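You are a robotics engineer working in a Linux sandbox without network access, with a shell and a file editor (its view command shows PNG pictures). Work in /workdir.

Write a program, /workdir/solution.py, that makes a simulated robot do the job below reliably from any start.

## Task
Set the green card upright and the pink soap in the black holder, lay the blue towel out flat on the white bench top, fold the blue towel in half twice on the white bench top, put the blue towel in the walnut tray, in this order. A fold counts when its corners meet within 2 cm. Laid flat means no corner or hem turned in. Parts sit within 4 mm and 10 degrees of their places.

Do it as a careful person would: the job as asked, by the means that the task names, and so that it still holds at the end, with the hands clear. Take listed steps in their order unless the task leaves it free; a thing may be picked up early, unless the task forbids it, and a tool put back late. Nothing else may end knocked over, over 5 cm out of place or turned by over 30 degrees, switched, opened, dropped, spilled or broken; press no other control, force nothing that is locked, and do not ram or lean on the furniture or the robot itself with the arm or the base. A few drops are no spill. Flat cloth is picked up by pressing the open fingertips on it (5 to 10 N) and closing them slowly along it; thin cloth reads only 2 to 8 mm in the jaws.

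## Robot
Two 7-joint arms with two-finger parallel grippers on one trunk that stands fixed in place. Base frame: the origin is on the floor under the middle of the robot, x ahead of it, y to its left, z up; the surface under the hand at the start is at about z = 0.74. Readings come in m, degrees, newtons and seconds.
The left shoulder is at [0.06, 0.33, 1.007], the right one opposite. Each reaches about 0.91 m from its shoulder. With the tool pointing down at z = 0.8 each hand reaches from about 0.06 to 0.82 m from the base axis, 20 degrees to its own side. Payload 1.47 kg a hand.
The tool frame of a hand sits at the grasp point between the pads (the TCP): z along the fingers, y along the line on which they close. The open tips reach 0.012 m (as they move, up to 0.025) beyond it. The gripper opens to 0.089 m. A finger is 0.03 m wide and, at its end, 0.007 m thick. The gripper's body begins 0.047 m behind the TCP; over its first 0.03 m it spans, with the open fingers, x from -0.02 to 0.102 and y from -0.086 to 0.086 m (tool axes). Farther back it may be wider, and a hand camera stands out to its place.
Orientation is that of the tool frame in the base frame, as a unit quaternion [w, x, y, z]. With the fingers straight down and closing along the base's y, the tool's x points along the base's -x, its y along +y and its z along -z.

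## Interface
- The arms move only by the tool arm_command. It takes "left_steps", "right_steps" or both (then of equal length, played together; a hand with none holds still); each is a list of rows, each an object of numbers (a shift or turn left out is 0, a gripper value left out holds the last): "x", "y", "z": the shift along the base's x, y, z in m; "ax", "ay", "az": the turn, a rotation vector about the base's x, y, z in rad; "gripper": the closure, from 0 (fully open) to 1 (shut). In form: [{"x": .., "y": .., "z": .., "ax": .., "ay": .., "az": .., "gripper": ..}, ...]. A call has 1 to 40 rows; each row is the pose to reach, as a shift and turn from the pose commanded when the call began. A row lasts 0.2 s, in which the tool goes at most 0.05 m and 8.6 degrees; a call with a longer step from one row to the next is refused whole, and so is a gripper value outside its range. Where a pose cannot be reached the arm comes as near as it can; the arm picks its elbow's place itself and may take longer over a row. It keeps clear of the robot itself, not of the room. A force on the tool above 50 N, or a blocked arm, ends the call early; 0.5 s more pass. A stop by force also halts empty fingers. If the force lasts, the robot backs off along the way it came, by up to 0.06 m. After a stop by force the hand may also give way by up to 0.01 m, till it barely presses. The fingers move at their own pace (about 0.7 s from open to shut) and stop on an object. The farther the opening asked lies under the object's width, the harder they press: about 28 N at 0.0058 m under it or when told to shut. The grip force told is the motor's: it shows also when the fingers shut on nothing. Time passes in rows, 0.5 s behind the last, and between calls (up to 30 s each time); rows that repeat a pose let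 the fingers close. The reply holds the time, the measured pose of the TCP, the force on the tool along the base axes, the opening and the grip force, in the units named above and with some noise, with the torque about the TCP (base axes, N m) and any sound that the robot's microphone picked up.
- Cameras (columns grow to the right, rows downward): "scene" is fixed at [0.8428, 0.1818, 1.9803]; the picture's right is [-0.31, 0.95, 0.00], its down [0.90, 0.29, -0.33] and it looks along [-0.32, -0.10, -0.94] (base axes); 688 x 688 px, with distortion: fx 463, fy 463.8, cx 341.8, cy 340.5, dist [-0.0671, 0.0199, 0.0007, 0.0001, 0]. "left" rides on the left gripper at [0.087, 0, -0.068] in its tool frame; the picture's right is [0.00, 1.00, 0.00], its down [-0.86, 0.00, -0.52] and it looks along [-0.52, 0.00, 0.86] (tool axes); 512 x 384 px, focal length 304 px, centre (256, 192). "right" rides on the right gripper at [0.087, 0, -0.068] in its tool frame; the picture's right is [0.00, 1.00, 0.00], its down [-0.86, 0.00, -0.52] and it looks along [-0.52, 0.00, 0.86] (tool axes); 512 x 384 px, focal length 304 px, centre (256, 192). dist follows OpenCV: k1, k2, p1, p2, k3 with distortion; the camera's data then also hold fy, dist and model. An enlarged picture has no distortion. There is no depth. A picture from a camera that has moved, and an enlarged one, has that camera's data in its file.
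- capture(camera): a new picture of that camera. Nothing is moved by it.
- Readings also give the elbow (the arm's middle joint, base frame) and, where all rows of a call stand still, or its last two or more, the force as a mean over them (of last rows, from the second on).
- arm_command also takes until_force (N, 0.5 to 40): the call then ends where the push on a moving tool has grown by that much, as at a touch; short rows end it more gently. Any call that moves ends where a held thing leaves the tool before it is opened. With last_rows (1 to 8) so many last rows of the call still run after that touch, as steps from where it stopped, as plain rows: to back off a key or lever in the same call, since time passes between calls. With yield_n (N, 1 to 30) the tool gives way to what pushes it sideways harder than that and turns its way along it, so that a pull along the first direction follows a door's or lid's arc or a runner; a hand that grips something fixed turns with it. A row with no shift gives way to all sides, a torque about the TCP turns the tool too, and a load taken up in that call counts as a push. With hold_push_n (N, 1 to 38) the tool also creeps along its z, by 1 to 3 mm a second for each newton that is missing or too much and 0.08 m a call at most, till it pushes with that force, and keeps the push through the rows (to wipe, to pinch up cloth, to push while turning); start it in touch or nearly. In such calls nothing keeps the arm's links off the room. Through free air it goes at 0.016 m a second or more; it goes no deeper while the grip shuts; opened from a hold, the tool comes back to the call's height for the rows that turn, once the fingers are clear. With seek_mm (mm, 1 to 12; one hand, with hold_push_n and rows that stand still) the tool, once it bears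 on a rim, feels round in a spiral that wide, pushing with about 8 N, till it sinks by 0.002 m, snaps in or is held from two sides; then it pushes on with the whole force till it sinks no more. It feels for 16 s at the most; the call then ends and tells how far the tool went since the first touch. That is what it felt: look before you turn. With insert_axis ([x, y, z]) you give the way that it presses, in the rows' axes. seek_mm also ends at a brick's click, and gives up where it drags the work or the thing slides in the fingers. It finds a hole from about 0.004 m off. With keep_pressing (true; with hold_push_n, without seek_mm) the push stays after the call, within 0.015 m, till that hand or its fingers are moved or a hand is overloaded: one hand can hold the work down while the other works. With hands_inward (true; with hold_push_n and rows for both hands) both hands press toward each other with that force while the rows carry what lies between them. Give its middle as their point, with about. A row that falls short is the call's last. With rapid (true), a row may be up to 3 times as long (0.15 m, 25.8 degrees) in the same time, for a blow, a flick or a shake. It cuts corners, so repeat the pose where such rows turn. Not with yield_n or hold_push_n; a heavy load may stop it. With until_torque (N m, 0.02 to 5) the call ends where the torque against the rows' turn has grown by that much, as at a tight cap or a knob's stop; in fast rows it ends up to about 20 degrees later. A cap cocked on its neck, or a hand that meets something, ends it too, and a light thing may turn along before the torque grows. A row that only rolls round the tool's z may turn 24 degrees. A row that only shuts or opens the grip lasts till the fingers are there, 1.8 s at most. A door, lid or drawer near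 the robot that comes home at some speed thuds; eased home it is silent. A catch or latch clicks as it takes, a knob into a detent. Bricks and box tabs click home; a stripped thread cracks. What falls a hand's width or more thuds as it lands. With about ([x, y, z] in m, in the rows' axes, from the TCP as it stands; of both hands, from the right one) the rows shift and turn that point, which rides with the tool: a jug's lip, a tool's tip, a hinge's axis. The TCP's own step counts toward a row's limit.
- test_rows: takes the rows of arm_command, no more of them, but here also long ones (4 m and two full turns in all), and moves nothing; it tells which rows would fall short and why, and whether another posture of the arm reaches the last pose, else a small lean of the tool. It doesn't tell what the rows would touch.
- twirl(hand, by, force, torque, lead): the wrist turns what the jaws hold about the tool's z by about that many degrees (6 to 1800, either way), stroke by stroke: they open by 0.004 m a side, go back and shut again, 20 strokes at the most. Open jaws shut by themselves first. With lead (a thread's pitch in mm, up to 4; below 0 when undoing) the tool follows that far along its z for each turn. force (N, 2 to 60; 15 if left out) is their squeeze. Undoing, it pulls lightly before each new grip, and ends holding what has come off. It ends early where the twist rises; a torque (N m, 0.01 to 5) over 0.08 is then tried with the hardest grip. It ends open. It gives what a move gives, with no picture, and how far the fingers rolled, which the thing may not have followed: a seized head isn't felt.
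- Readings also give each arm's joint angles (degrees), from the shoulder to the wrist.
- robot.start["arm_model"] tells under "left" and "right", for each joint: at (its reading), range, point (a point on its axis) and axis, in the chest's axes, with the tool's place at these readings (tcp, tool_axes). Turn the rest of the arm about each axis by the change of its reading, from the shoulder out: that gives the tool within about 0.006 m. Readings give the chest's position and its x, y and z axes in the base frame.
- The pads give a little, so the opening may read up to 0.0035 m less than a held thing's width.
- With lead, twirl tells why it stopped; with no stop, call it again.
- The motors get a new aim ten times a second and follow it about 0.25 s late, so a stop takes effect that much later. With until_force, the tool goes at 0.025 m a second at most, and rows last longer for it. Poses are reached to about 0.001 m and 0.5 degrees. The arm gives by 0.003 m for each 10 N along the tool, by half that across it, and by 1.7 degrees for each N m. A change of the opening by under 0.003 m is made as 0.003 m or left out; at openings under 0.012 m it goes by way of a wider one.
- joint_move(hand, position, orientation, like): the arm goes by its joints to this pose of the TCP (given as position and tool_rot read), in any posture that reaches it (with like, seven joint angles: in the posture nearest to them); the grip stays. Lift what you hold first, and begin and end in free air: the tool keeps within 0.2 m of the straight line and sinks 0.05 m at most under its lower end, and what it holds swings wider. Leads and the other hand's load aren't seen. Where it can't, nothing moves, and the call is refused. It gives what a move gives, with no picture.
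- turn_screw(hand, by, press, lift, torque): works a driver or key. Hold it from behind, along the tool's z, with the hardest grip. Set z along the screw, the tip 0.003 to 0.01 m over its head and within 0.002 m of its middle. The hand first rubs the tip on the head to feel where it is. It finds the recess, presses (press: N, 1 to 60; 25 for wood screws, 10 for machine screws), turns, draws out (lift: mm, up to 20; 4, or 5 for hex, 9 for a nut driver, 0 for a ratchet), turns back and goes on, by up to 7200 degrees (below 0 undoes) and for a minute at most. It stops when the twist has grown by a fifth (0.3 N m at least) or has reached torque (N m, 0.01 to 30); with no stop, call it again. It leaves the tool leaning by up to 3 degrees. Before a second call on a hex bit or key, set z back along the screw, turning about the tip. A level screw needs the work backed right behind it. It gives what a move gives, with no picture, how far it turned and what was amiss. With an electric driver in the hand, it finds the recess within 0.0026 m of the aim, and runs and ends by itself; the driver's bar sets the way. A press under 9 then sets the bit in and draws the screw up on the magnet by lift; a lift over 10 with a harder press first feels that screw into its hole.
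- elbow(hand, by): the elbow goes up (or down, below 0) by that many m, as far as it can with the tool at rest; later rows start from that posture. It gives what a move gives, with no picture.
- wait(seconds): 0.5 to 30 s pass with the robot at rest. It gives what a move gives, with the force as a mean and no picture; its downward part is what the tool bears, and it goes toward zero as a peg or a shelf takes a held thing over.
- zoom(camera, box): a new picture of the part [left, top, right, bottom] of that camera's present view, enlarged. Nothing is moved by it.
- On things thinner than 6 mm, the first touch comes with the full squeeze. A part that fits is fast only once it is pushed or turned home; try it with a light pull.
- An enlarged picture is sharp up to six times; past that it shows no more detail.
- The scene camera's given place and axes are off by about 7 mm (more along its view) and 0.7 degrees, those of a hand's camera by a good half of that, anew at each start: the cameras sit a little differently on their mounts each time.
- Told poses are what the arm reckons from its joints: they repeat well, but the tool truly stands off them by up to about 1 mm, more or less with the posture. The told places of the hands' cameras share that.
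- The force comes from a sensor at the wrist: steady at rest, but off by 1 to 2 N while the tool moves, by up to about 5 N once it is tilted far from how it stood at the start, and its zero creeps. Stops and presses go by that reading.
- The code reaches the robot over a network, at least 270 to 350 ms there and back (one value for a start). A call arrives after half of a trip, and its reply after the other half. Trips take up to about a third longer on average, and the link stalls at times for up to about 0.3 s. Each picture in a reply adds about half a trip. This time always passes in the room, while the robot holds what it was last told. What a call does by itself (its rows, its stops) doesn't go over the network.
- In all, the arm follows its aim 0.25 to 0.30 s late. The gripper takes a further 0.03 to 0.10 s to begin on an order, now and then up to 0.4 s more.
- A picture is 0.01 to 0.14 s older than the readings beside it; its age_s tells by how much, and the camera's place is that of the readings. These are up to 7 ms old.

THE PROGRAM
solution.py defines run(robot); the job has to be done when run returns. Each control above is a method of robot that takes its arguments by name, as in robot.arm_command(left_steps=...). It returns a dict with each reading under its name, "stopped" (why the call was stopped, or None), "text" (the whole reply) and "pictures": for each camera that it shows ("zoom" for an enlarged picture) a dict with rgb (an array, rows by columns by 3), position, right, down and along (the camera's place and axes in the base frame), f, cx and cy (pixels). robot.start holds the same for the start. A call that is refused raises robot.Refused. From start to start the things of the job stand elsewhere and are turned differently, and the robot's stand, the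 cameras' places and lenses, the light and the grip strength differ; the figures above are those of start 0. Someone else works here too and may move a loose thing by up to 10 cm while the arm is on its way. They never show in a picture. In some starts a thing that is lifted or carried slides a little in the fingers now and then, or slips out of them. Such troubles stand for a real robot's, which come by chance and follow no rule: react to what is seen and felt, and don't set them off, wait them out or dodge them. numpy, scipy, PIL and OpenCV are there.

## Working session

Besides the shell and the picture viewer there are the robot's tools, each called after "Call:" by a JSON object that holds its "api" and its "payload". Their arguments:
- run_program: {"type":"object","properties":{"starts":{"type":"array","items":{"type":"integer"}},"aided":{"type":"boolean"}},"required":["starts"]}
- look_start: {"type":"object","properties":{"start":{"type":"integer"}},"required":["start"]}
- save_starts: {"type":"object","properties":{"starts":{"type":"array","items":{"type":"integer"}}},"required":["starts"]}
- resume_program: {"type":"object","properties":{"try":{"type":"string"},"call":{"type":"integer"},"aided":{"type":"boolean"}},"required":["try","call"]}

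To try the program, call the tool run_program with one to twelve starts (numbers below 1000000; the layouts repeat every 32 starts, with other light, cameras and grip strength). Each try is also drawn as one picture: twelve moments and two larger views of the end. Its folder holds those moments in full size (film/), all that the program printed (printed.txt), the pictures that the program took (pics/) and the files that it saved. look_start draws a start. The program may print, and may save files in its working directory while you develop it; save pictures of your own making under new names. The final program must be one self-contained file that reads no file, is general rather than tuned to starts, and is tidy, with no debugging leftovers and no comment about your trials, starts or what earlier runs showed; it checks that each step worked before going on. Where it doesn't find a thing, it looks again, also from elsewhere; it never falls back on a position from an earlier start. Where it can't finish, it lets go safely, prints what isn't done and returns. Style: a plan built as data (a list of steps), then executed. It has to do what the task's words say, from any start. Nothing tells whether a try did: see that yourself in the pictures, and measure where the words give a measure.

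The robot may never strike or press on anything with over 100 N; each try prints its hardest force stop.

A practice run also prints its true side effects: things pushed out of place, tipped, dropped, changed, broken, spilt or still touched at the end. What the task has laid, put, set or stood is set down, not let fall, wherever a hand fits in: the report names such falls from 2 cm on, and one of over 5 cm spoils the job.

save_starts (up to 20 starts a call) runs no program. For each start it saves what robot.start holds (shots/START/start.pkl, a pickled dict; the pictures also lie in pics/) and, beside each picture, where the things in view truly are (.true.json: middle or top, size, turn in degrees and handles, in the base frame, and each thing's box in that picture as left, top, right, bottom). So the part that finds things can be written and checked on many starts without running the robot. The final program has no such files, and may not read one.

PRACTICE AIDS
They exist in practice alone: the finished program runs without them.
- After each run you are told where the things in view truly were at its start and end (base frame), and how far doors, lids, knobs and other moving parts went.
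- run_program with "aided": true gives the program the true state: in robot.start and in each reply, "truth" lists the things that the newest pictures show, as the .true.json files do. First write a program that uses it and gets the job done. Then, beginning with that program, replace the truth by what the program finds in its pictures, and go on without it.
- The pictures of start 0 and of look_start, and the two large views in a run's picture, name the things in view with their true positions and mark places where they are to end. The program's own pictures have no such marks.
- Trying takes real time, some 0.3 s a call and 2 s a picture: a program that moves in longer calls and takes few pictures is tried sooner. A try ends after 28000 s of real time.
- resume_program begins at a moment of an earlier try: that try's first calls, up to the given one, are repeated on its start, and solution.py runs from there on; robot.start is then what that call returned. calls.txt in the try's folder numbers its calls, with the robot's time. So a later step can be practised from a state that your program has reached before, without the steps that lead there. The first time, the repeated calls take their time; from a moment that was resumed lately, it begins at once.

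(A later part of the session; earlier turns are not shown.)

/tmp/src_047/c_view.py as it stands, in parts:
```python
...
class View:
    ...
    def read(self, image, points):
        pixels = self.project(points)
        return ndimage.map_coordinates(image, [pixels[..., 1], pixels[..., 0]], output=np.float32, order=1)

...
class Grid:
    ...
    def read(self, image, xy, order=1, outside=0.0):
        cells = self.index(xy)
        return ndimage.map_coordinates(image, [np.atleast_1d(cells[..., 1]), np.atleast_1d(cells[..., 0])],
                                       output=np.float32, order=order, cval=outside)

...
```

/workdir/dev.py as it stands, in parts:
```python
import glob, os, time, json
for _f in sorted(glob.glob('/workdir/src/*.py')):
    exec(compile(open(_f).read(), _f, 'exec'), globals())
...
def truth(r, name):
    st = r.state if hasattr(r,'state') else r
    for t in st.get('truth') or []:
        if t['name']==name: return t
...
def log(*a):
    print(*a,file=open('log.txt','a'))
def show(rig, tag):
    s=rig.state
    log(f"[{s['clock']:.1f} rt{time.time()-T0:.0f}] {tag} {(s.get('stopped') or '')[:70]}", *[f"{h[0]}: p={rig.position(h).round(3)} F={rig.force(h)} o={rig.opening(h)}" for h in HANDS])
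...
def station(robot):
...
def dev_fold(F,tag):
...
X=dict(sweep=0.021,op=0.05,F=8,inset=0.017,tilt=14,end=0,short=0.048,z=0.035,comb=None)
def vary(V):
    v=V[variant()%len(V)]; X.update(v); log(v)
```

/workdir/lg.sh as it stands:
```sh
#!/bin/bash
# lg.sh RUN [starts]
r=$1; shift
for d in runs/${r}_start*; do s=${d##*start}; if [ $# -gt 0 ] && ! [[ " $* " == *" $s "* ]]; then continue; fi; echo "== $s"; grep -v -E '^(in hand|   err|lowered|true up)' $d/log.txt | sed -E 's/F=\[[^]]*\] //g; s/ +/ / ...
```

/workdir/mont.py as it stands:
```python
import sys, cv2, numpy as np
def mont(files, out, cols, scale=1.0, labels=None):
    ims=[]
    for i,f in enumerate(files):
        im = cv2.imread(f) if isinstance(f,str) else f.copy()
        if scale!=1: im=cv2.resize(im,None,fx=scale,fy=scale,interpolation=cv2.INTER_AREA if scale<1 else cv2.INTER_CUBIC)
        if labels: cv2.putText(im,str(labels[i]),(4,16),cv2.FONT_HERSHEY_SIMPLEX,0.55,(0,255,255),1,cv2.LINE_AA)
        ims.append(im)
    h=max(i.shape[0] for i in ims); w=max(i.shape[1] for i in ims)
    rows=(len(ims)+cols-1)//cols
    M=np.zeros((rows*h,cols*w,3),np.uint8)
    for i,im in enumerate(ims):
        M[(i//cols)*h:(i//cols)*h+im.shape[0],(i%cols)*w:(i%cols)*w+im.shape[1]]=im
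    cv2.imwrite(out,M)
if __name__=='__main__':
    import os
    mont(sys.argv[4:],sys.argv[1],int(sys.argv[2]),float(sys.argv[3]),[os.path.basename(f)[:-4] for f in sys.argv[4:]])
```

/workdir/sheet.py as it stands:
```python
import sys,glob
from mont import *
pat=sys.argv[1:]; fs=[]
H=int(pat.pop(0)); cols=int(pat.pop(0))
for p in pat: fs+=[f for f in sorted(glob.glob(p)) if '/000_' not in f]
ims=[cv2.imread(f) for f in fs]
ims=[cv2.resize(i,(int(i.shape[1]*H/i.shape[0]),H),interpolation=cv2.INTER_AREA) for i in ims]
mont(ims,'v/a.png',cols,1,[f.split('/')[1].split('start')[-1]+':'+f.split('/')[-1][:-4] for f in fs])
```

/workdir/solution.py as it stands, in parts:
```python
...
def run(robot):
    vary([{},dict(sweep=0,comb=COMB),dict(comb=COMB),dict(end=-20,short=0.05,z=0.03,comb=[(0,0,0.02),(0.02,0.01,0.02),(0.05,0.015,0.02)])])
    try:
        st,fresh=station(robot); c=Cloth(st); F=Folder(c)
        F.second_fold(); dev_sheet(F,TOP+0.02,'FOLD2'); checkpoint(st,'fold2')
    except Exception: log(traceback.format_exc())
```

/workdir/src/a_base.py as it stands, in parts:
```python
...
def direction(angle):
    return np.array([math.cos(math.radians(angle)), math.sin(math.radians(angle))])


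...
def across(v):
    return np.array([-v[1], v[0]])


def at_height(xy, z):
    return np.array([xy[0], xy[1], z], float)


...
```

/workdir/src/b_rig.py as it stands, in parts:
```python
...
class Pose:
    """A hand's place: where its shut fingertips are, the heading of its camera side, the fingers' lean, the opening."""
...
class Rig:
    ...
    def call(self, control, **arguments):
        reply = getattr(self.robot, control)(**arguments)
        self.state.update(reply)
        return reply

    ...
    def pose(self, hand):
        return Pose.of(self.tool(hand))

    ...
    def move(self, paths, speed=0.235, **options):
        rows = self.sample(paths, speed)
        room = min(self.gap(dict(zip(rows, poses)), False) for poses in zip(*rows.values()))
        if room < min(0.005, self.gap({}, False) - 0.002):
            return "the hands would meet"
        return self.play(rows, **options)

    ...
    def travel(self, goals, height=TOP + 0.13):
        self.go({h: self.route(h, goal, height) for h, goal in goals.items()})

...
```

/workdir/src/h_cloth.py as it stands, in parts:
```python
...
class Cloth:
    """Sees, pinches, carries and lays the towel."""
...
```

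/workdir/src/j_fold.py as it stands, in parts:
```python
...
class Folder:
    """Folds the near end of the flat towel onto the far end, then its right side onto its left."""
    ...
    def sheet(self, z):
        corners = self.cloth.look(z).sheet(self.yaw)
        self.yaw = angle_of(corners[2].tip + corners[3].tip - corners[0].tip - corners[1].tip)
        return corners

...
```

Call:
{"api": "resume_program", "payload": {"try": "051_start57", "call": 110, "aided": true}}

```text
start 57: the program ran to its end; ended at 291 s after 19 calls; force stops 0; side effects: none; picture: runs/054_start57/film.png
truly, at the start (base frame, m): black holder middle [0.454, 0.364, 0.755], turned 7.0 degrees; green card middle [0.608, 0.286, 0.783], turned -75.0 degrees; pink soap middle [0.418, 0.2, 0.749], turned -164.0 degrees; blue towel middle [0.457, 0.03, 0.761], its own corners [[0.387, 0.034, 0.743], [0.47, -0.077, 0.743], [0.591, 0.126, 0.743], [0.344, 0.035, 0.766]], 28% lying open; white bench top top [0.629, 0.0, 0.74], turned -90.0 degrees; tray top [0.563, -0.332, 0.745], turned -75.0 degrees; cream card middle [0.648, 0.297, 0.783], turned -75.0 degrees; oak card rack middle [0.649, 0.297, 0.751], turned -75.0 degrees; red card middle [0.689, 0.309, 0.783], turned -75.0 degrees; walnut tray middle [0.563, -0.332, 0.752], turned -75.0 degrees
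truly, at the end (base frame, m): black holder middle [0.454, 0.364, 0.755], turned 7.0 degrees; green card middle [0.45, 0.398, 0.791], turned 7.0 degrees; pink soap middle [0.456, 0.346, 0.765], turned -173.0 degrees; blue towel middle [0.504, 0.106, 0.752], its own corners [[0.611, 0.177, 0.749], [0.605, 0.179, 0.755], [0.609, 0.158, 0.761], [0.621, 0.167, 0.743]], 28% lying open; white bench top top [0.629, 0.0, 0.74], turned -90.0 degrees; tray top [0.563, -0.332, 0.745], turned -75.0 degrees; walnut tray middle [0.563, -0.332, 0.752], turned -75.0 degrees
```

Call:
{"api": "resume_program", "payload": {"try": "051_start57", "call": 110, "aided": true}}

```text
start 57: the program ran to its end; ended at 289 s after 20 calls; force stops 0; side effects: none; picture: runs/055_start57/film.png
truly, at the start (base frame, m): black holder middle [0.454, 0.364, 0.755], turned 7.0 degrees; green card middle [0.608, 0.286, 0.783], turned -75.0 degrees; pink soap middle [0.418, 0.2, 0.749], turned -164.0 degrees; blue towel middle [0.457, 0.03, 0.761], its own corners [[0.387, 0.034, 0.743], [0.47, -0.077, 0.743], [0.591, 0.126, 0.743], [0.344, 0.035, 0.766]], 28% lying open; white bench top top [0.629, 0.0, 0.74], turned -90.0 degrees; tray top [0.563, -0.332, 0.745], turned -75.0 degrees; cream card middle [0.648, 0.297, 0.783], turned -75.0 degrees; oak card rack middle [0.649, 0.297, 0.751], turned -75.0 degrees; red card middle [0.689, 0.309, 0.783], turned -75.0 degrees; walnut tray middle [0.563, -0.332, 0.752], turned -75.0 degrees
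truly, at the end (base frame, m): black holder middle [0.454, 0.364, 0.755], turned 7.0 degrees; green card middle [0.45, 0.398, 0.791], turned 7.0 degrees; pink soap middle [0.456, 0.346, 0.765], turned -173.0 degrees; blue towel middle [0.501, 0.094, 0.752], its own corners [[0.605, 0.171, 0.749], [0.601, 0.171, 0.755], [0.603, 0.146, 0.762], [0.615, 0.161, 0.743]], 28% lying open; white bench top top [0.629, 0.0, 0.74], turned -90.0 degrees; tray top [0.563, -0.332, 0.745], turned -75.0 degrees; walnut tray middle [0.563, -0.332, 0.752], turned -75.0 degrees
```

Call:
{"api": "resume_program", "payload": {"try": "051_start57", "call": 110, "aided": true}}

```text
start 57: the program ran to its end; ended at 295 s after 20 calls; force stops 0; side effects: none; picture: runs/056_start57/film.png
truly, at the start (base frame, m): black holder middle [0.454, 0.364, 0.755], turned 7.0 degrees; green card middle [0.608, 0.286, 0.783], turned -75.0 degrees; pink soap middle [0.418, 0.2, 0.749], turned -164.0 degrees; blue towel middle [0.457, 0.03, 0.761], its own corners [[0.387, 0.034, 0.743], [0.47, -0.077, 0.743], [0.591, 0.126, 0.743], [0.344, 0.035, 0.766]], 28% lying open; white bench top top [0.629, 0.0, 0.74], turned -90.0 degrees; tray top [0.563, -0.332, 0.745], turned -75.0 degrees; cream card middle [0.648, 0.297, 0.783], turned -75.0 degrees; oak card rack middle [0.649, 0.297, 0.751], turned -75.0 degrees; red card middle [0.689, 0.309, 0.783], turned -75.0 degrees; walnut tray middle [0.563, -0.332, 0.752], turned -75.0 degrees
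truly, at the end (base frame, m): black holder middle [0.454, 0.364, 0.755], turned 7.0 degrees; green card middle [0.45, 0.398, 0.791], turned 7.0 degrees; pink soap middle [0.456, 0.346, 0.765], turned -173.0 degrees; blue towel middle [0.504, 0.106, 0.752], its own corners [[0.612, 0.176, 0.75], [0.604, 0.178, 0.755], [0.607, 0.158, 0.764], [0.621, 0.166, 0.743]], 28% lying open; white bench top top [0.629, 0.0, 0.74], turned -90.0 degrees; tray top [0.563, -0.332, 0.745], turned -75.0 degrees; walnut tray middle [0.563, -0.332, 0.752], turned -75.0 degrees
```

Call:
{"api": "resume_program", "payload": {"try": "051_start57", "call": 110, "aided": true}}

```text
start 57: the program ran to its end; ended at 290 s after 18 calls; force stops 0; side effects: none; picture: runs/057_start57/film.png
truly, at the start (base frame, m): black holder middle [0.454, 0.364, 0.755], turned 7.0 degrees; green card middle [0.608, 0.286, 0.783], turned -75.0 degrees; pink soap middle [0.418, 0.2, 0.749], turned -164.0 degrees; blue towel middle [0.457, 0.03, 0.761], its own corners [[0.387, 0.034, 0.743], [0.47, -0.077, 0.743], [0.591, 0.126, 0.743], [0.344, 0.035, 0.766]], 28% lying open; white bench top top [0.629, 0.0, 0.74], turned -90.0 degrees; tray top [0.563, -0.332, 0.745], turned -75.0 degrees; cream card middle [0.648, 0.297, 0.783], turned -75.0 degrees; oak card rack middle [0.649, 0.297, 0.751], turned -75.0 degrees; red card middle [0.689, 0.309, 0.783], turned -75.0 degrees; walnut tray middle [0.563, -0.332, 0.752], turned -75.0 degrees
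truly, at the end (base frame, m): black holder middle [0.438, 0.388, 0.755], turned -13.0 degrees; green card middle [0.444, 0.419, 0.791], turned -13.0 degrees; pink soap middle [0.434, 0.371, 0.765], turned 167.0 degrees; blue towel middle [0.501, 0.114, 0.752], its own corners [[0.615, 0.175, 0.75], [0.617, 0.149, 0.754], [0.616, 0.134, 0.761], [0.623, 0.165, 0.743]], 28% lying open; white bench top top [0.629, 0.0, 0.74], turned -90.0 degrees; tray top [0.563, -0.332, 0.745], turned -75.0 degrees; walnut tray middle [0.563, -0.332, 0.752], turned -75.0 degrees
```

```bash
cd /workdir; for r in 054 055 056 057; do W=200 ./lg.sh $r | grep -v -E 'look|resumed|CK|second fold|== '; done; python3 - <<'E'
import glob,subprocess
fs=[]
for r in (54,55,56,57):
    p=sorted(glob.glob(f'/workdir/runs/{r:03d}_start57/pics/*.png')); fs+=[x.replace('/workdir/','') for x in p[-4:]]
subprocess.run(['python3','sheet.py','260','4']+fs)
E
```

```text
variant 0
{}
 close 115 left doubt 0.2 moved [-6. 3.] #2 d221.6
 close 116 right doubt 3.0 moved [-0. 1.] #2 d1.1
[269.7 rt54] pinched lean [14, 14] l: p=[ 0.425 -0.087 0.744] o=0.0109 r: p=[ 0.597 -0.087 0.745] o=0.0074
 close 120 left doubt 7.9 moved [-5. 6.] #0 d215.5
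 close 121 right doubt 6.6 moved [-2. 6.] #0 d3.4
[276 rt91] down layers [[0, 0], [-10, 9], [-13, -36], [-19, -34]] z [3, 10, 39, 53] # [3, 0, 2, 1] SPREAD 45.1 open 0.28 top 0.796
 sides [140. 216. 148. 214.] yaw -1 [0.504 0.096]
[290 rt111] FOLD2 layers [[0, 0], [-10, 10], [-16, 12], [-12, -9]] z [3, 9, 15, 21] # [3, 0, 1, 2] SPREAD 21.4 open 0.28 top 0.788
variant 1
{'sweep': 0, 'comb': [(0, 0, 0.03), (0.01, 0, 0.04), (0.06, 0.004, 0.04)]}
 close 115 left doubt 0.2 moved [-6. 3.] #2 d221.6
 close 116 right doubt 3.0 moved [-0. 1.] #2 d1.1
[265.1 rt32] pinched lean [14, 14] l: p=[ 0.426 -0.106 0.745] o=0.0129 r: p=[ 0.598 -0.107 0.746] o=0.007
 close 120 left doubt 5.5 moved [-11. -7.] #0 d215.0
 close 121 right doubt 6.6 moved [-7. -1.] #0 d2.5
[272 rt63] down layers [[0, 0], [-11, 9], [-11, -38], [-15, -37]] z [3, 10, 37, 54] # [3, 0, 2, 1] SPREAD 47.0 open 0.29 top 0.794
 TEXT 125 clock: 276.0 left_position: [0.41, 0.1746, 0.8041] left_tool_rot: [0.003, 0.001, 1.0, -0.004] left_ft_force: [0.2, 0.3, 1.0] left_ft_torque: [-0.07, 0.02, 0.0] left_opening: 0.0398 left_fing
 sides [139. 218. 152. 213.] yaw 1 [0.5 0.084]
[288 rt90] FOLD2 layers [[0, 0], [-10, 10], [-14, 10], [-12, -15]] z [3, 9, 15, 22] # [3, 0, 1, 2] SPREAD 25.1 open 0.28 top 0.785
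variant 2
{'comb': [(0, 0, 0.03), (0.01, 0, 0.04), (0.06, 0.004, 0.04)]}
 close 115 left doubt 0.4 moved [-7. 3.] #2 d222.4
 close 116 right doubt 3.0 moved [0. 1.] #2 d1.1
[270.4 rt55] pinched lean [14, 14] l: p=[ 0.424 -0.087 0.745] o=0.0105 r: p=[ 0.597 -0.087 0.745] o=0.0074
 close 120 left doubt 6.1 moved [-5. 6.] #0 d215.4
 close 121 right doubt 6.1 moved [-1. 6.] #0 d3.5
[278 rt95] down layers [[0, 0], [-9, 10], [-15, -33], [-20, -32]] z [3, 10, 38, 54] # [3, 0, 2, 1] SPREAD 43.4 open 0.27 top 0.795
 TEXT 125 clock: 281.2 left_position: [0.4137, 0.1683, 0.8024] left_tool_rot: [0.004, 0.004, 1.0, -0.003] left_ft_force: [0.2, -0.2, 0.5] left_ft_torque: [0.02, 0.03, 0.0] left_opening: 0.0398 left_fi
 sides [140. 215. 148. 213.] yaw -1 [0.504 0.094]
[294 rt119] FOLD2 layers [[0, 0], [-9, 10], [-17, 12], [-14, -8]] z [3, 10, 15, 24] # [3, 0, 1, 2] SPREAD 20.8 open 0.28 top 0.789
variant 3
{'end': -20, 'short': 0.05, 'z': 0.03, 'comb': [(0, 0, 0.02), (0.02, 0.01, 0.02), (0.05, 0.015, 0.02)]}
 close 115 left doubt 0.2 moved [-7. 3.] #2 d222.3
 close 116 right doubt 3.0 moved [0. 1.] #2 d1.2
[269.8 rt48] pinched lean [14, 14] l: p=[ 0.424 -0.088 0.745] o=0.0109 r: p=[ 0.596 -0.086 0.745] o=0.0074
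 close 120 left doubt 5.0 moved [-5. 7.] #0 d215.3
 close 121 right doubt 7.0 moved [12. -8.] #3 d2.0
[278 rt85] down layers [[0, 0], [-10, 9], [-4, -50], [-12, -45]] z [3, 10, 37, 50] # [3, 0, 2, 1] SPREAD 59.3 open 0.28 top 0.79
 TEXT 125 clock: 281.5 left_position: [0.4252, 0.175, 0.8071] left_tool_rot: [0.008, 0.003, 0.984, -0.176] left_ft_force: [0.1, -0.3, 0.3] left_ft_torque: [0.0, -0.04, -0.04] left_opening: 0.0207 left
 sides [142. 215. 154. 207.] yaw -11 [0.499 0.109]
[289 rt107] FOLD2 layers [[0, 0], [-10, 8], [-3, -17], [-1, -32]] z [3, 10, 14, 21] # [3, 0, 1, 2] SPREAD 41.0 open 0.28 top 0.777
```

View /workdir/v/a.png

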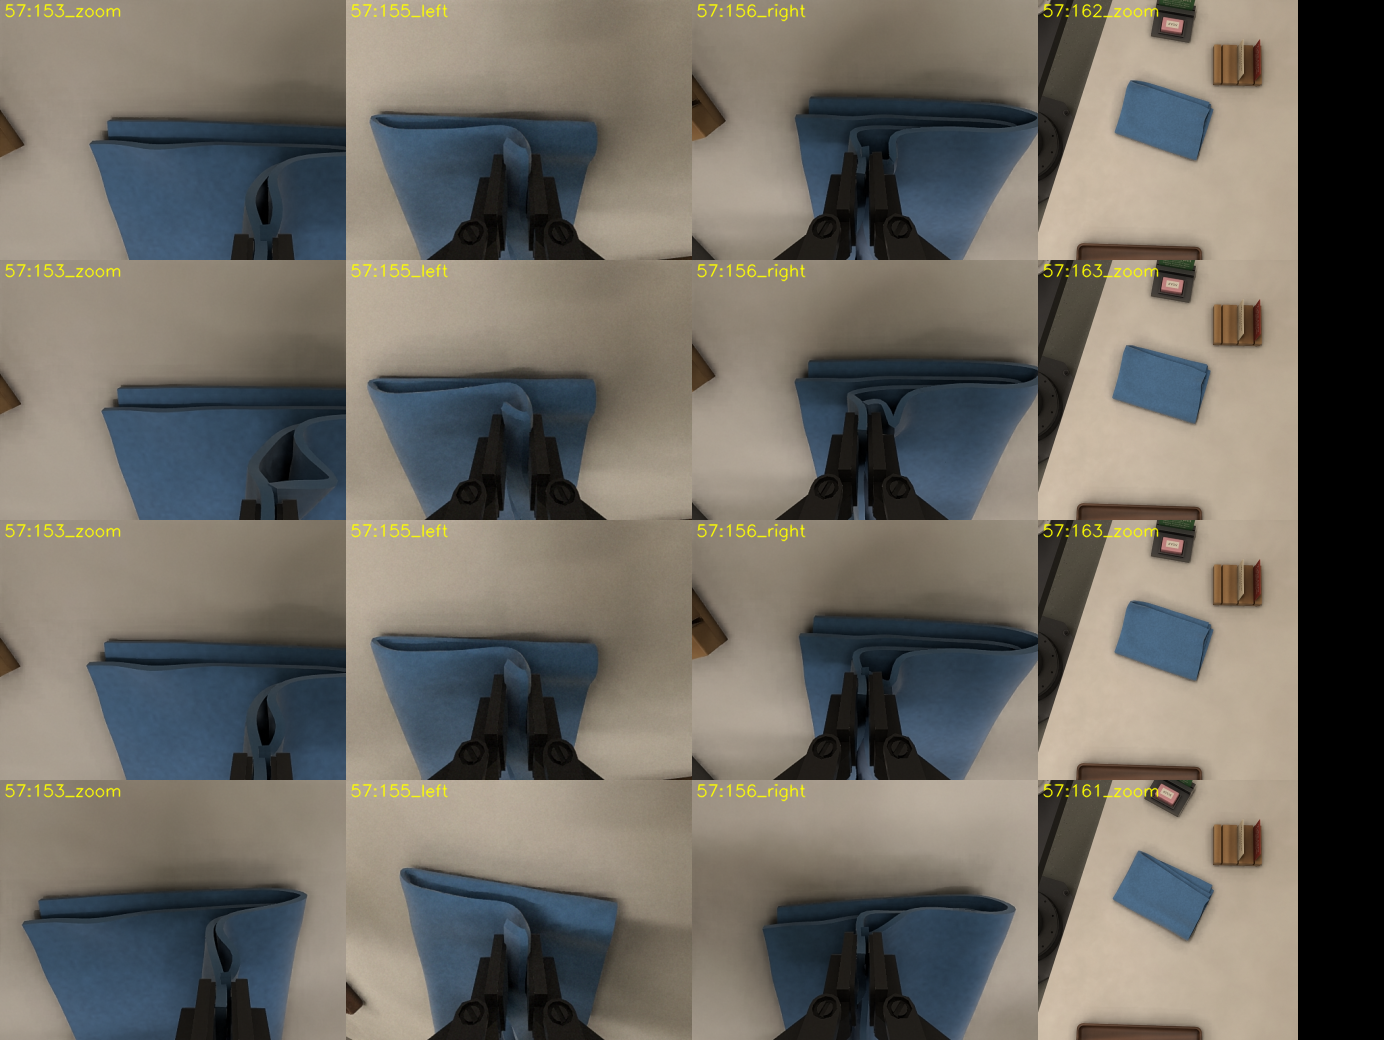

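```bash
cd /workdir; cat >> dev.py <<'E'
def dev_side(F,hand='right'):
    rig=F.rig; t=truth(rig,'blue towel'); C=np.array(t['own_corners']).mean(0); way=direction(F.yaw)
    rig.travel({hand:Pose(at_height(C[:2]-across(way)*0.05+way*0.0,TOP+0.06),F.yaw,opening=0.089)})
    rig.call('capture',camera=hand); rig.go({hand:[rig.pose(hand).but(z=TOP+0.13)]})
E
cat > solution.py <<'E'
exec(open('/workdir/dev.py').read())
def run(robot):
    try:
        st,fresh=station(robot); c=Cloth(st); F=Folder(c); F.sheet(TOP+0.02); dev_side(F)
    except Exception: log(traceback.format_exc())
E
tail -3 runs/054_start57/calls.txt; grep CK runs/054_start57/log.txt
```

```text
127 288.5 s arm_command
128 290.3 s joint_move
129 290.6 s zoom
[290 rt111] CK 129 fold2
```

Call:
{"api": "resume_program", "payload": {"try": "054_start57", "call": 129, "aided": true}}

```text
start 57: the program ran to its end; ended at 299 s after 5 calls; force stops 0; side effects: none; picture: runs/058_start57/film.png
truly, at the start (base frame, m): black holder middle [0.454, 0.364, 0.755], turned 7.0 degrees; green card middle [0.608, 0.286, 0.783], turned -75.0 degrees; pink soap middle [0.418, 0.2, 0.749], turned -164.0 degrees; blue towel middle [0.457, 0.03, 0.761], its own corners [[0.387, 0.034, 0.743], [0.47, -0.077, 0.743], [0.591, 0.126, 0.743], [0.344, 0.035, 0.766]], 28% lying open; white bench top top [0.629, 0.0, 0.74], turned -90.0 degrees; tray top [0.563, -0.332, 0.745], turned -75.0 degrees; cream card middle [0.648, 0.297, 0.783], turned -75.0 degrees; oak card rack middle [0.649, 0.297, 0.751], turned -75.0 degrees; red card middle [0.689, 0.309, 0.783], turned -75.0 degrees; walnut tray middle [0.563, -0.332, 0.752], turned -75.0 degrees
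truly, at the end (base frame, m): black holder middle [0.454, 0.364, 0.755], turned 7.0 degrees; green card middle [0.45, 0.398, 0.791], turned 7.0 degrees; pink soap middle [0.456, 0.346, 0.765], turned -173.0 degrees; blue towel middle [0.504, 0.106, 0.752], its own corners [[0.611, 0.177, 0.749], [0.605, 0.179, 0.755], [0.609, 0.158, 0.761], [0.621, 0.167, 0.743]], 28% lying open; white bench top top [0.629, 0.0, 0.74], turned -90.0 degrees; tray top [0.563, -0.332, 0.745], turned -75.0 degrees; cream card middle [0.649, 0.297, 0.783], turned -75.0 degrees; oak card rack middle [0.649, 0.298, 0.751], turned -75.0 degrees; red card middle [0.689, 0.309, 0.783], turned -75.0 degrees
```

```bash
cd /workdir; cat runs/058_start57/log.txt; python3 sheet.py 600 2 $(ls runs/058_start57/pics/*.png | tail -2)
```

```text
resumed /workdir/runs/057_start57/ck_128.pkl
[291 rt93] look 130 area 0.27 open 0.28 | 0.1 #2 d251 | 0.2 #2 d141
```

View /workdir/v/a.png

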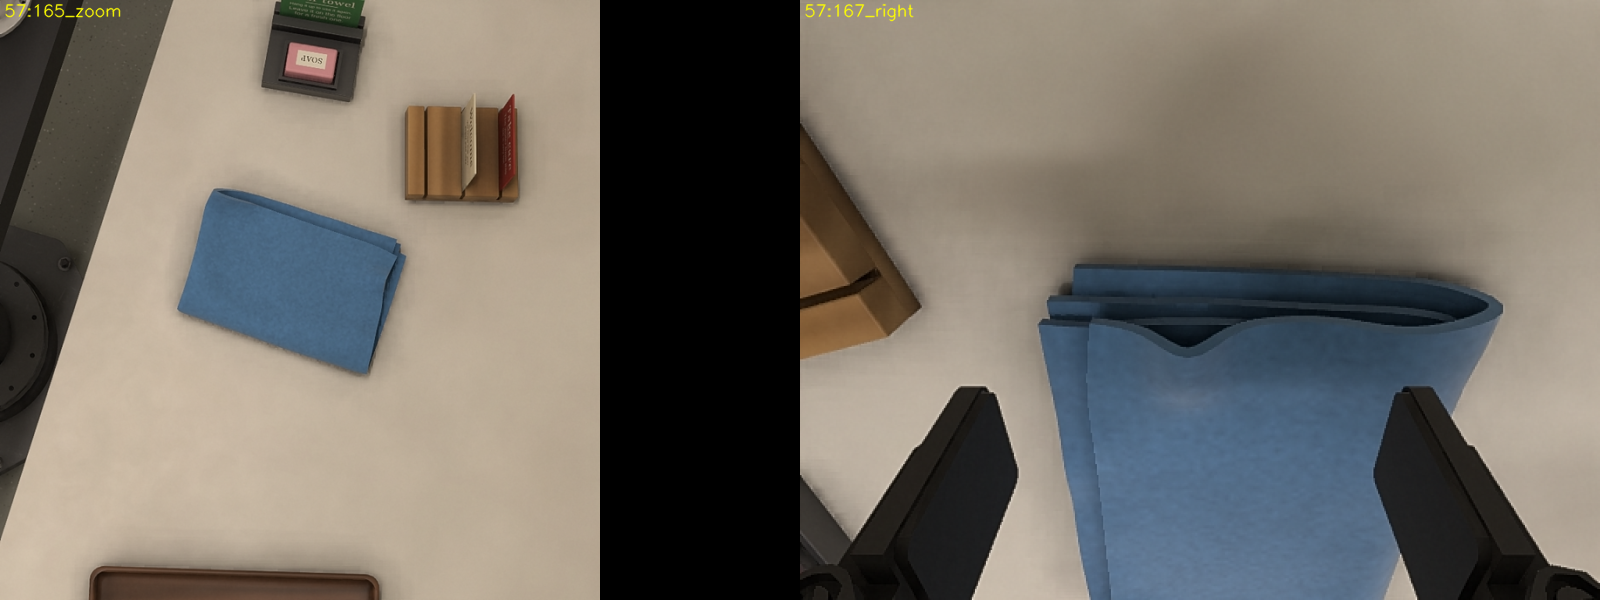

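```bash
cd /workdir; cat > solution.py <<'E'
exec(open('/workdir/dev.py').read())
def run(robot):
    vary([dict(zi=0.028,push=0,x0=0.085,inx=0.022),dict(zi=0.023,push=0,x0=0.085,inx=0.022),dict(zi=0.024,push=2,x0=0.075,inx=0.022),dict(zi=0.026,push=0,x0=0.125,inx=0.03)])
    try:
        st,fresh=station(robot); c=Cloth(st); F=Folder(c); rig=st.rig
        K=F.sheet(TOP+0.015); dev_fold(F,'before'); way=direction(F.yaw); left=across(way); h='right'
        P=lambda y,z: Pose(at_height(K[3].tip-way*X['inx']-left*y,TOP+z),F.yaw,opening=0.0)
        rig.travel({h:P(X['x0'],0.05)}); rig.go({h:[P(X['x0'],X['zi'])]},0.05); show(rig,'down')
        if X['push']: rig.move({h:[P(X['x0'],X['zi'])]*4+[P(X['x0']-0.02,X['zi'])]},0.02,hold_push_n=X['push'])
        else: rig.move({h:[P(0.0,X['zi'])]},0.06)
        show(rig,'stroked'); rig.go({h:[rig.pose(h).but(z=TOP+0.06)]}); dev_side(F); dev_fold(F,'after')
    except Exception: log(traceback.format_exc())
E
echo 0 > variant
cat > /workdir/ex.sh <<'E'
#!/bin/bash
# ex.sh FIRST LAST NPICS HEIGHT COLS
cd /workdir; fs=""
for r in $(seq -f %03g $1 $2); do W=${W:-200} ./lg.sh $r | grep -v -E 'look|resumed|second fold|== |TEXT|^variant'; for d in runs/${r}_start*; do fs="$fs $(ls $d/pics/*.png | tail -$3)"; done; done
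python3 sheet.py ${4:-300} ${5:-4} $fs; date
E
chmod +x ex.sh
```

```text
(no output)
```

Call:
{"api": "resume_program", "payload": {"try": "054_start57", "call": 129, "aided": true}}

```text
start 57: the program ran to its end; ended at 303 s after 6 calls; force stops 0; side effects: gt towel is still touched; picture: runs/059_start57/film.png
truly, at the start (base frame, m): black holder middle [0.454, 0.364, 0.755], turned 7.0 degrees; green card middle [0.608, 0.286, 0.783], turned -75.0 degrees; pink soap middle [0.418, 0.2, 0.749], turned -164.0 degrees; blue towel middle [0.457, 0.03, 0.761], its own corners [[0.387, 0.034, 0.743], [0.47, -0.077, 0.743], [0.591, 0.126, 0.743], [0.344, 0.035, 0.766]], 28% lying open; white bench top top [0.629, 0.0, 0.74], turned -90.0 degrees; tray top [0.563, -0.332, 0.745], turned -75.0 degrees; cream card middle [0.648, 0.297, 0.783], turned -75.0 degrees; oak card rack middle [0.649, 0.297, 0.751], turned -75.0 degrees; red card middle [0.689, 0.309, 0.783], turned -75.0 degrees; walnut tray middle [0.563, -0.332, 0.752], turned -75.0 degrees
truly, at the end (base frame, m): black holder middle [0.454, 0.364, 0.755], turned 7.0 degrees; green card middle [0.45, 0.398, 0.791], turned 7.0 degrees; pink soap middle [0.456, 0.346, 0.765], turned -173.0 degrees; blue towel middle [0.505, 0.116, 0.754], its own corners [[0.607, 0.188, 0.749], [0.601, 0.19, 0.754], [0.607, 0.171, 0.759], [0.618, 0.179, 0.743]], 26% lying open; white bench top top [0.629, 0.0, 0.74], turned -90.0 degrees; tray top [0.563, -0.332, 0.745], turned -75.0 degrees; cream card middle [0.649, 0.297, 0.783], turned -75.0 degrees; oak card rack middle [0.649, 0.298, 0.751], turned -75.0 degrees; red card middle [0.689, 0.309, 0.783], turned -75.0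 degrees
```

Call:
{"api": "resume_program", "payload": {"try": "054_start57", "call": 129, "aided": true}}

```text
start 57: the program ran to its end; ended at 308 s after 9 calls; force stops 0; side effects: none; picture: runs/060_start57/film.png
truly, at the start (base frame, m): black holder middle [0.454, 0.364, 0.755], turned 7.0 degrees; green card middle [0.608, 0.286, 0.783], turned -75.0 degrees; pink soap middle [0.418, 0.2, 0.749], turned -164.0 degrees; blue towel middle [0.457, 0.03, 0.761], its own corners [[0.387, 0.034, 0.743], [0.47, -0.077, 0.743], [0.591, 0.126, 0.743], [0.344, 0.035, 0.766]], 28% lying open; white bench top top [0.629, 0.0, 0.74], turned -90.0 degrees; tray top [0.563, -0.332, 0.745], turned -75.0 degrees; cream card middle [0.648, 0.297, 0.783], turned -75.0 degrees; oak card rack middle [0.649, 0.297, 0.751], turned -75.0 degrees; red card middle [0.689, 0.309, 0.783], turned -75.0 degrees; walnut tray middle [0.563, -0.332, 0.752], turned -75.0 degrees
truly, at the end (base frame, m): black holder middle [0.454, 0.364, 0.755], turned 7.0 degrees; green card middle [0.45, 0.398, 0.791], turned 7.0 degrees; pink soap middle [0.456, 0.346, 0.765], turned -173.0 degrees; blue towel middle [0.51, 0.124, 0.752], its own corners [[0.598, 0.215, 0.749], [0.591, 0.216, 0.754], [0.601, 0.202, 0.76], [0.61, 0.208, 0.743]], 27% lying open; white bench top top [0.629, 0.0, 0.74], turned -90.0 degrees; tray top [0.563, -0.332, 0.745], turned -75.0 degrees; cream card middle [0.649, 0.297, 0.783], turned -75.0 degrees; oak card rack middle [0.649, 0.298, 0.751], turned -75.0 degrees; red card middle [0.689, 0.309, 0.783], turned -75.0 degrees
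```

Call:
{"api": "resume_program", "payload": {"try": "054_start57", "call": 129, "aided": true}}

```text
start 57: the program ran to its end; ended at 307 s after 9 calls; force stops 0; side effects: none; picture: runs/061_start57/film.png
truly, at the start (base frame, m): black holder middle [0.454, 0.364, 0.755], turned 7.0 degrees; green card middle [0.608, 0.286, 0.783], turned -75.0 degrees; pink soap middle [0.418, 0.2, 0.749], turned -164.0 degrees; blue towel middle [0.457, 0.03, 0.761], its own corners [[0.387, 0.034, 0.743], [0.47, -0.077, 0.743], [0.591, 0.126, 0.743], [0.344, 0.035, 0.766]], 28% lying open; white bench top top [0.629, 0.0, 0.74], turned -90.0 degrees; tray top [0.563, -0.332, 0.745], turned -75.0 degrees; cream card middle [0.648, 0.297, 0.783], turned -75.0 degrees; oak card rack middle [0.649, 0.297, 0.751], turned -75.0 degrees; red card middle [0.689, 0.309, 0.783], turned -75.0 degrees; walnut tray middle [0.563, -0.332, 0.752], turned -75.0 degrees
truly, at the end (base frame, m): black holder middle [0.454, 0.364, 0.755], turned 7.0 degrees; green card middle [0.45, 0.398, 0.791], turned 7.0 degrees; pink soap middle [0.456, 0.346, 0.765], turned -173.0 degrees; blue towel middle [0.504, 0.116, 0.752], its own corners [[0.604, 0.197, 0.749], [0.597, 0.199, 0.754], [0.603, 0.18, 0.761], [0.615, 0.189, 0.743]], 28% lying open; white bench top top [0.629, 0.0, 0.74], turned -90.0 degrees; tray top [0.563, -0.332, 0.745], turned -75.0 degrees; cream card middle [0.649, 0.297, 0.783], turned -75.0 degrees; oak card rack middle [0.649, 0.298, 0.751], turned -75.0 degrees; red card middle [0.689, 0.309, 0.783], turned -75.0 degrees
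```

Call:
{"api": "resume_program", "payload": {"try": "054_start57", "call": 129, "aided": true}}

```text
start 57: the program ran to its end; ended at 309 s after 9 calls; force stops 0; side effects: none; picture: runs/062_start57/film.png
truly, at the start (base frame, m): black holder middle [0.454, 0.364, 0.755], turned 7.0 degrees; green card middle [0.608, 0.286, 0.783], turned -75.0 degrees; pink soap middle [0.418, 0.2, 0.749], turned -164.0 degrees; blue towel middle [0.457, 0.03, 0.761], its own corners [[0.387, 0.034, 0.743], [0.47, -0.077, 0.743], [0.591, 0.126, 0.743], [0.344, 0.035, 0.766]], 28% lying open; white bench top top [0.629, 0.0, 0.74], turned -90.0 degrees; tray top [0.563, -0.332, 0.745], turned -75.0 degrees; cream card middle [0.648, 0.297, 0.783], turned -75.0 degrees; oak card rack middle [0.649, 0.297, 0.751], turned -75.0 degrees; red card middle [0.689, 0.309, 0.783], turned -75.0 degrees; walnut tray middle [0.563, -0.332, 0.752], turned -75.0 degrees
truly, at the end (base frame, m): black holder middle [0.454, 0.364, 0.755], turned 7.0 degrees; green card middle [0.45, 0.398, 0.791], turned 7.0 degrees; pink soap middle [0.456, 0.346, 0.765], turned -173.0 degrees; blue towel middle [0.509, 0.132, 0.752], its own corners [[0.592, 0.229, 0.749], [0.585, 0.23, 0.754], [0.595, 0.214, 0.76], [0.604, 0.223, 0.743]], 28% lying open; white bench top top [0.629, 0.0, 0.74], turned -90.0 degrees; tray top [0.563, -0.332, 0.745], turned -75.0 degrees; cream card middle [0.649, 0.297, 0.783], turned -75.0 degrees; oak card rack middle [0.649, 0.298, 0.751], turned -75.0 degrees; red card middle [0.689, 0.309, 0.783], turned -75.0 degrees
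```

```bash
cd /workdir; ./ex.sh 59 62 1 300 4; grep -h -E "down|stroked" runs/0{59,60,61,62}_start57/log.txt | sed 's/.*r: //'
```

```text
{'zi': 0.028, 'push': 0, 'x0': 0.085, 'inx': 0.022}
[291 rt4] before layers [[0, 0], [-10, 10], [-16, 12], [-12, -9]] z [3, 9, 15, 21] # [3, 0, 1, 2] SPREAD 21.4 open 0.28 top 0.788
[299.0 rt11] down l: p=[0.3 0.52 1. ] o=0.0402 r: p=[0.586 0.084 0.768] o=0.0
[301.6 rt17] stroked l: p=[0.3 0.52 1. ] o=0.0402 r: p=[0.588 0.166 0.768] o=0.0
Traceback (most recent call last):
 File "solution.py", line 11, in run
 show(rig,'stroked'); rig.go({h:[rig.pose(h).but(z=TOP+0.06)]}); dev_side(F); dev_fold(F,'after')
 ~~~~~~^^^^^^^^^^^^^^^^^^^^^^^^^^^^^^^^^^^
 File "/workdir/src/b_rig.py", line 198, in go
 raise Trouble(stopped or "an arm fell short")
<run_path>.Trouble: an arm fell short

{'zi': 0.023, 'push': 0, 'x0': 0.085, 'inx': 0.022}
[291 rt4] before layers [[0, 0], [-10, 10], [-16, 12], [-12, -9]] z [3, 9, 15, 21] # [3, 0, 1, 2] SPREAD 21.4 open 0.28 top 0.788
[299.1 rt11] down l: p=[0.3 0.52 1. ] o=0.0402 r: p=[0.587 0.083 0.763] o=0.0
[301.6 rt18] stroked l: p=[0.3 0.52 1. ] o=0.0402 r: p=[0.586 0.168 0.762] o=0.0
[308 rt27] after layers [[0, 0], [-12, 7], [-19, 8], [-9, -6]] z [3, 9, 14, 20] # [3, 0, 1, 2] SPREAD 20.6 open 0.27 top 0.789
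{'zi': 0.024, 'push': 2, 'x0': 0.075, 'inx': 0.022}
[291 rt4] before layers [[0, 0], [-10, 10], [-16, 12], [-12, -9]] z [3, 9, 15, 21] # [3, 0, 1, 2] SPREAD 21.4 open 0.28 top 0.788
[298.3 rt10] down l: p=[0.3 0.52 1. ] o=0.0402 r: p=[0.585 0.093 0.762] o=0.0
[301.2 rt18] stroked l: p=[0.3 0.52 1. ] o=0.0402 r: p=[0.587 0.113 0.756] o=0.0
[307 rt26] after layers [[0, 0], [-11, 8], [-18, 10], [-12, -9]] z [3, 9, 14, 21] # [3, 0, 1, 2] SPREAD 20.6 open 0.28 top 0.788
{'zi': 0.026, 'push': 0, 'x0': 0.125, 'inx': 0.03}
[291 rt4] before layers [[0, 0], [-10, 10], [-16, 12], [-12, -9]] z [3, 9, 15, 21] # [3, 0, 1, 2] SPREAD 21.4 open 0.28 top 0.788
[299.0 rt12] down l: p=[0.3 0.52 1. ] o=0.0402 r: p=[0.577 0.043 0.766] o=0.0
[302.2 rt21] stroked l: p=[0.3 0.52 1. ] o=0.0402 r: p=[0.58 0.168 0.766] o=0.0
[308 rt29] after layers [[0, 0], [-12, 6], [-19, 7], [-9, -9]] z [3, 9, 14, 20] # [3, 0, 1, 2] SPREAD 20.2 open 0.28 top 0.787
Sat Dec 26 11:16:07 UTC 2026
p=[0.586 0.084 0.768] F=[ 0.2 -0.2  0.1] o=0.0
p=[0.588 0.166 0.768] F=[0.  0.2 0.2] o=0.0
    show(rig,'stroked'); rig.go({h:[rig.pose(h).but(z=TOP+0.06)]}); dev_side(F); dev_fold(F,'after')
p=[0.587 0.083 0.763] F=[ 0.1 -0.2  0.2] o=0.0
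p=[0.586 0.168 0.762] F=[ 0.3  0.2 -0.1] o=0.0
p=[0.585 0.093 0.762] F=[-0.2 -0.2  0.2] o=0.0
p=[0.587 0.113 0.756] F=[ 0.2 -0.8  1.7] o=0.0
p=[0.577 0.043 0.766] F=[ 0.  -0.4 -0.1] o=0.0
p=[0.58  0.168 0.766] F=[ 0.1 -0.3  0. ] o=0.0
```

View /workdir/v/a.png

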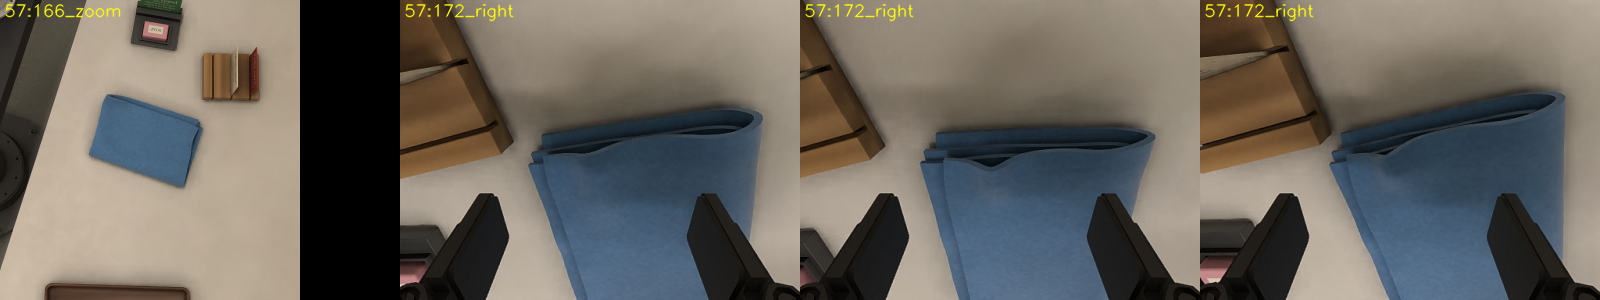

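```bash
cd /workdir; ls runs/057_start57/film; tail -8 runs/057_start57/calls.txt; python3 sheet.py 300 4 $(ls runs/057_start57/film/*.png | sed -n '5,12p')
```

```text
00_248s.png
01_248s.png
02_249s.png
03_249s.png
04_249s.png
05_270s.png
06_270s.png
07_286s.png
08_286s.png
09_286s.png
10_290s.png
11_290s.png
121 274.7 s zoom
122 277.7 s arm_command
123 278.1 s capture
124 278.6 s capture
125 281.5 s arm_command
126 286.0 s joint_move
127 289.3 s joint_move
128 289.7 s zoom
```

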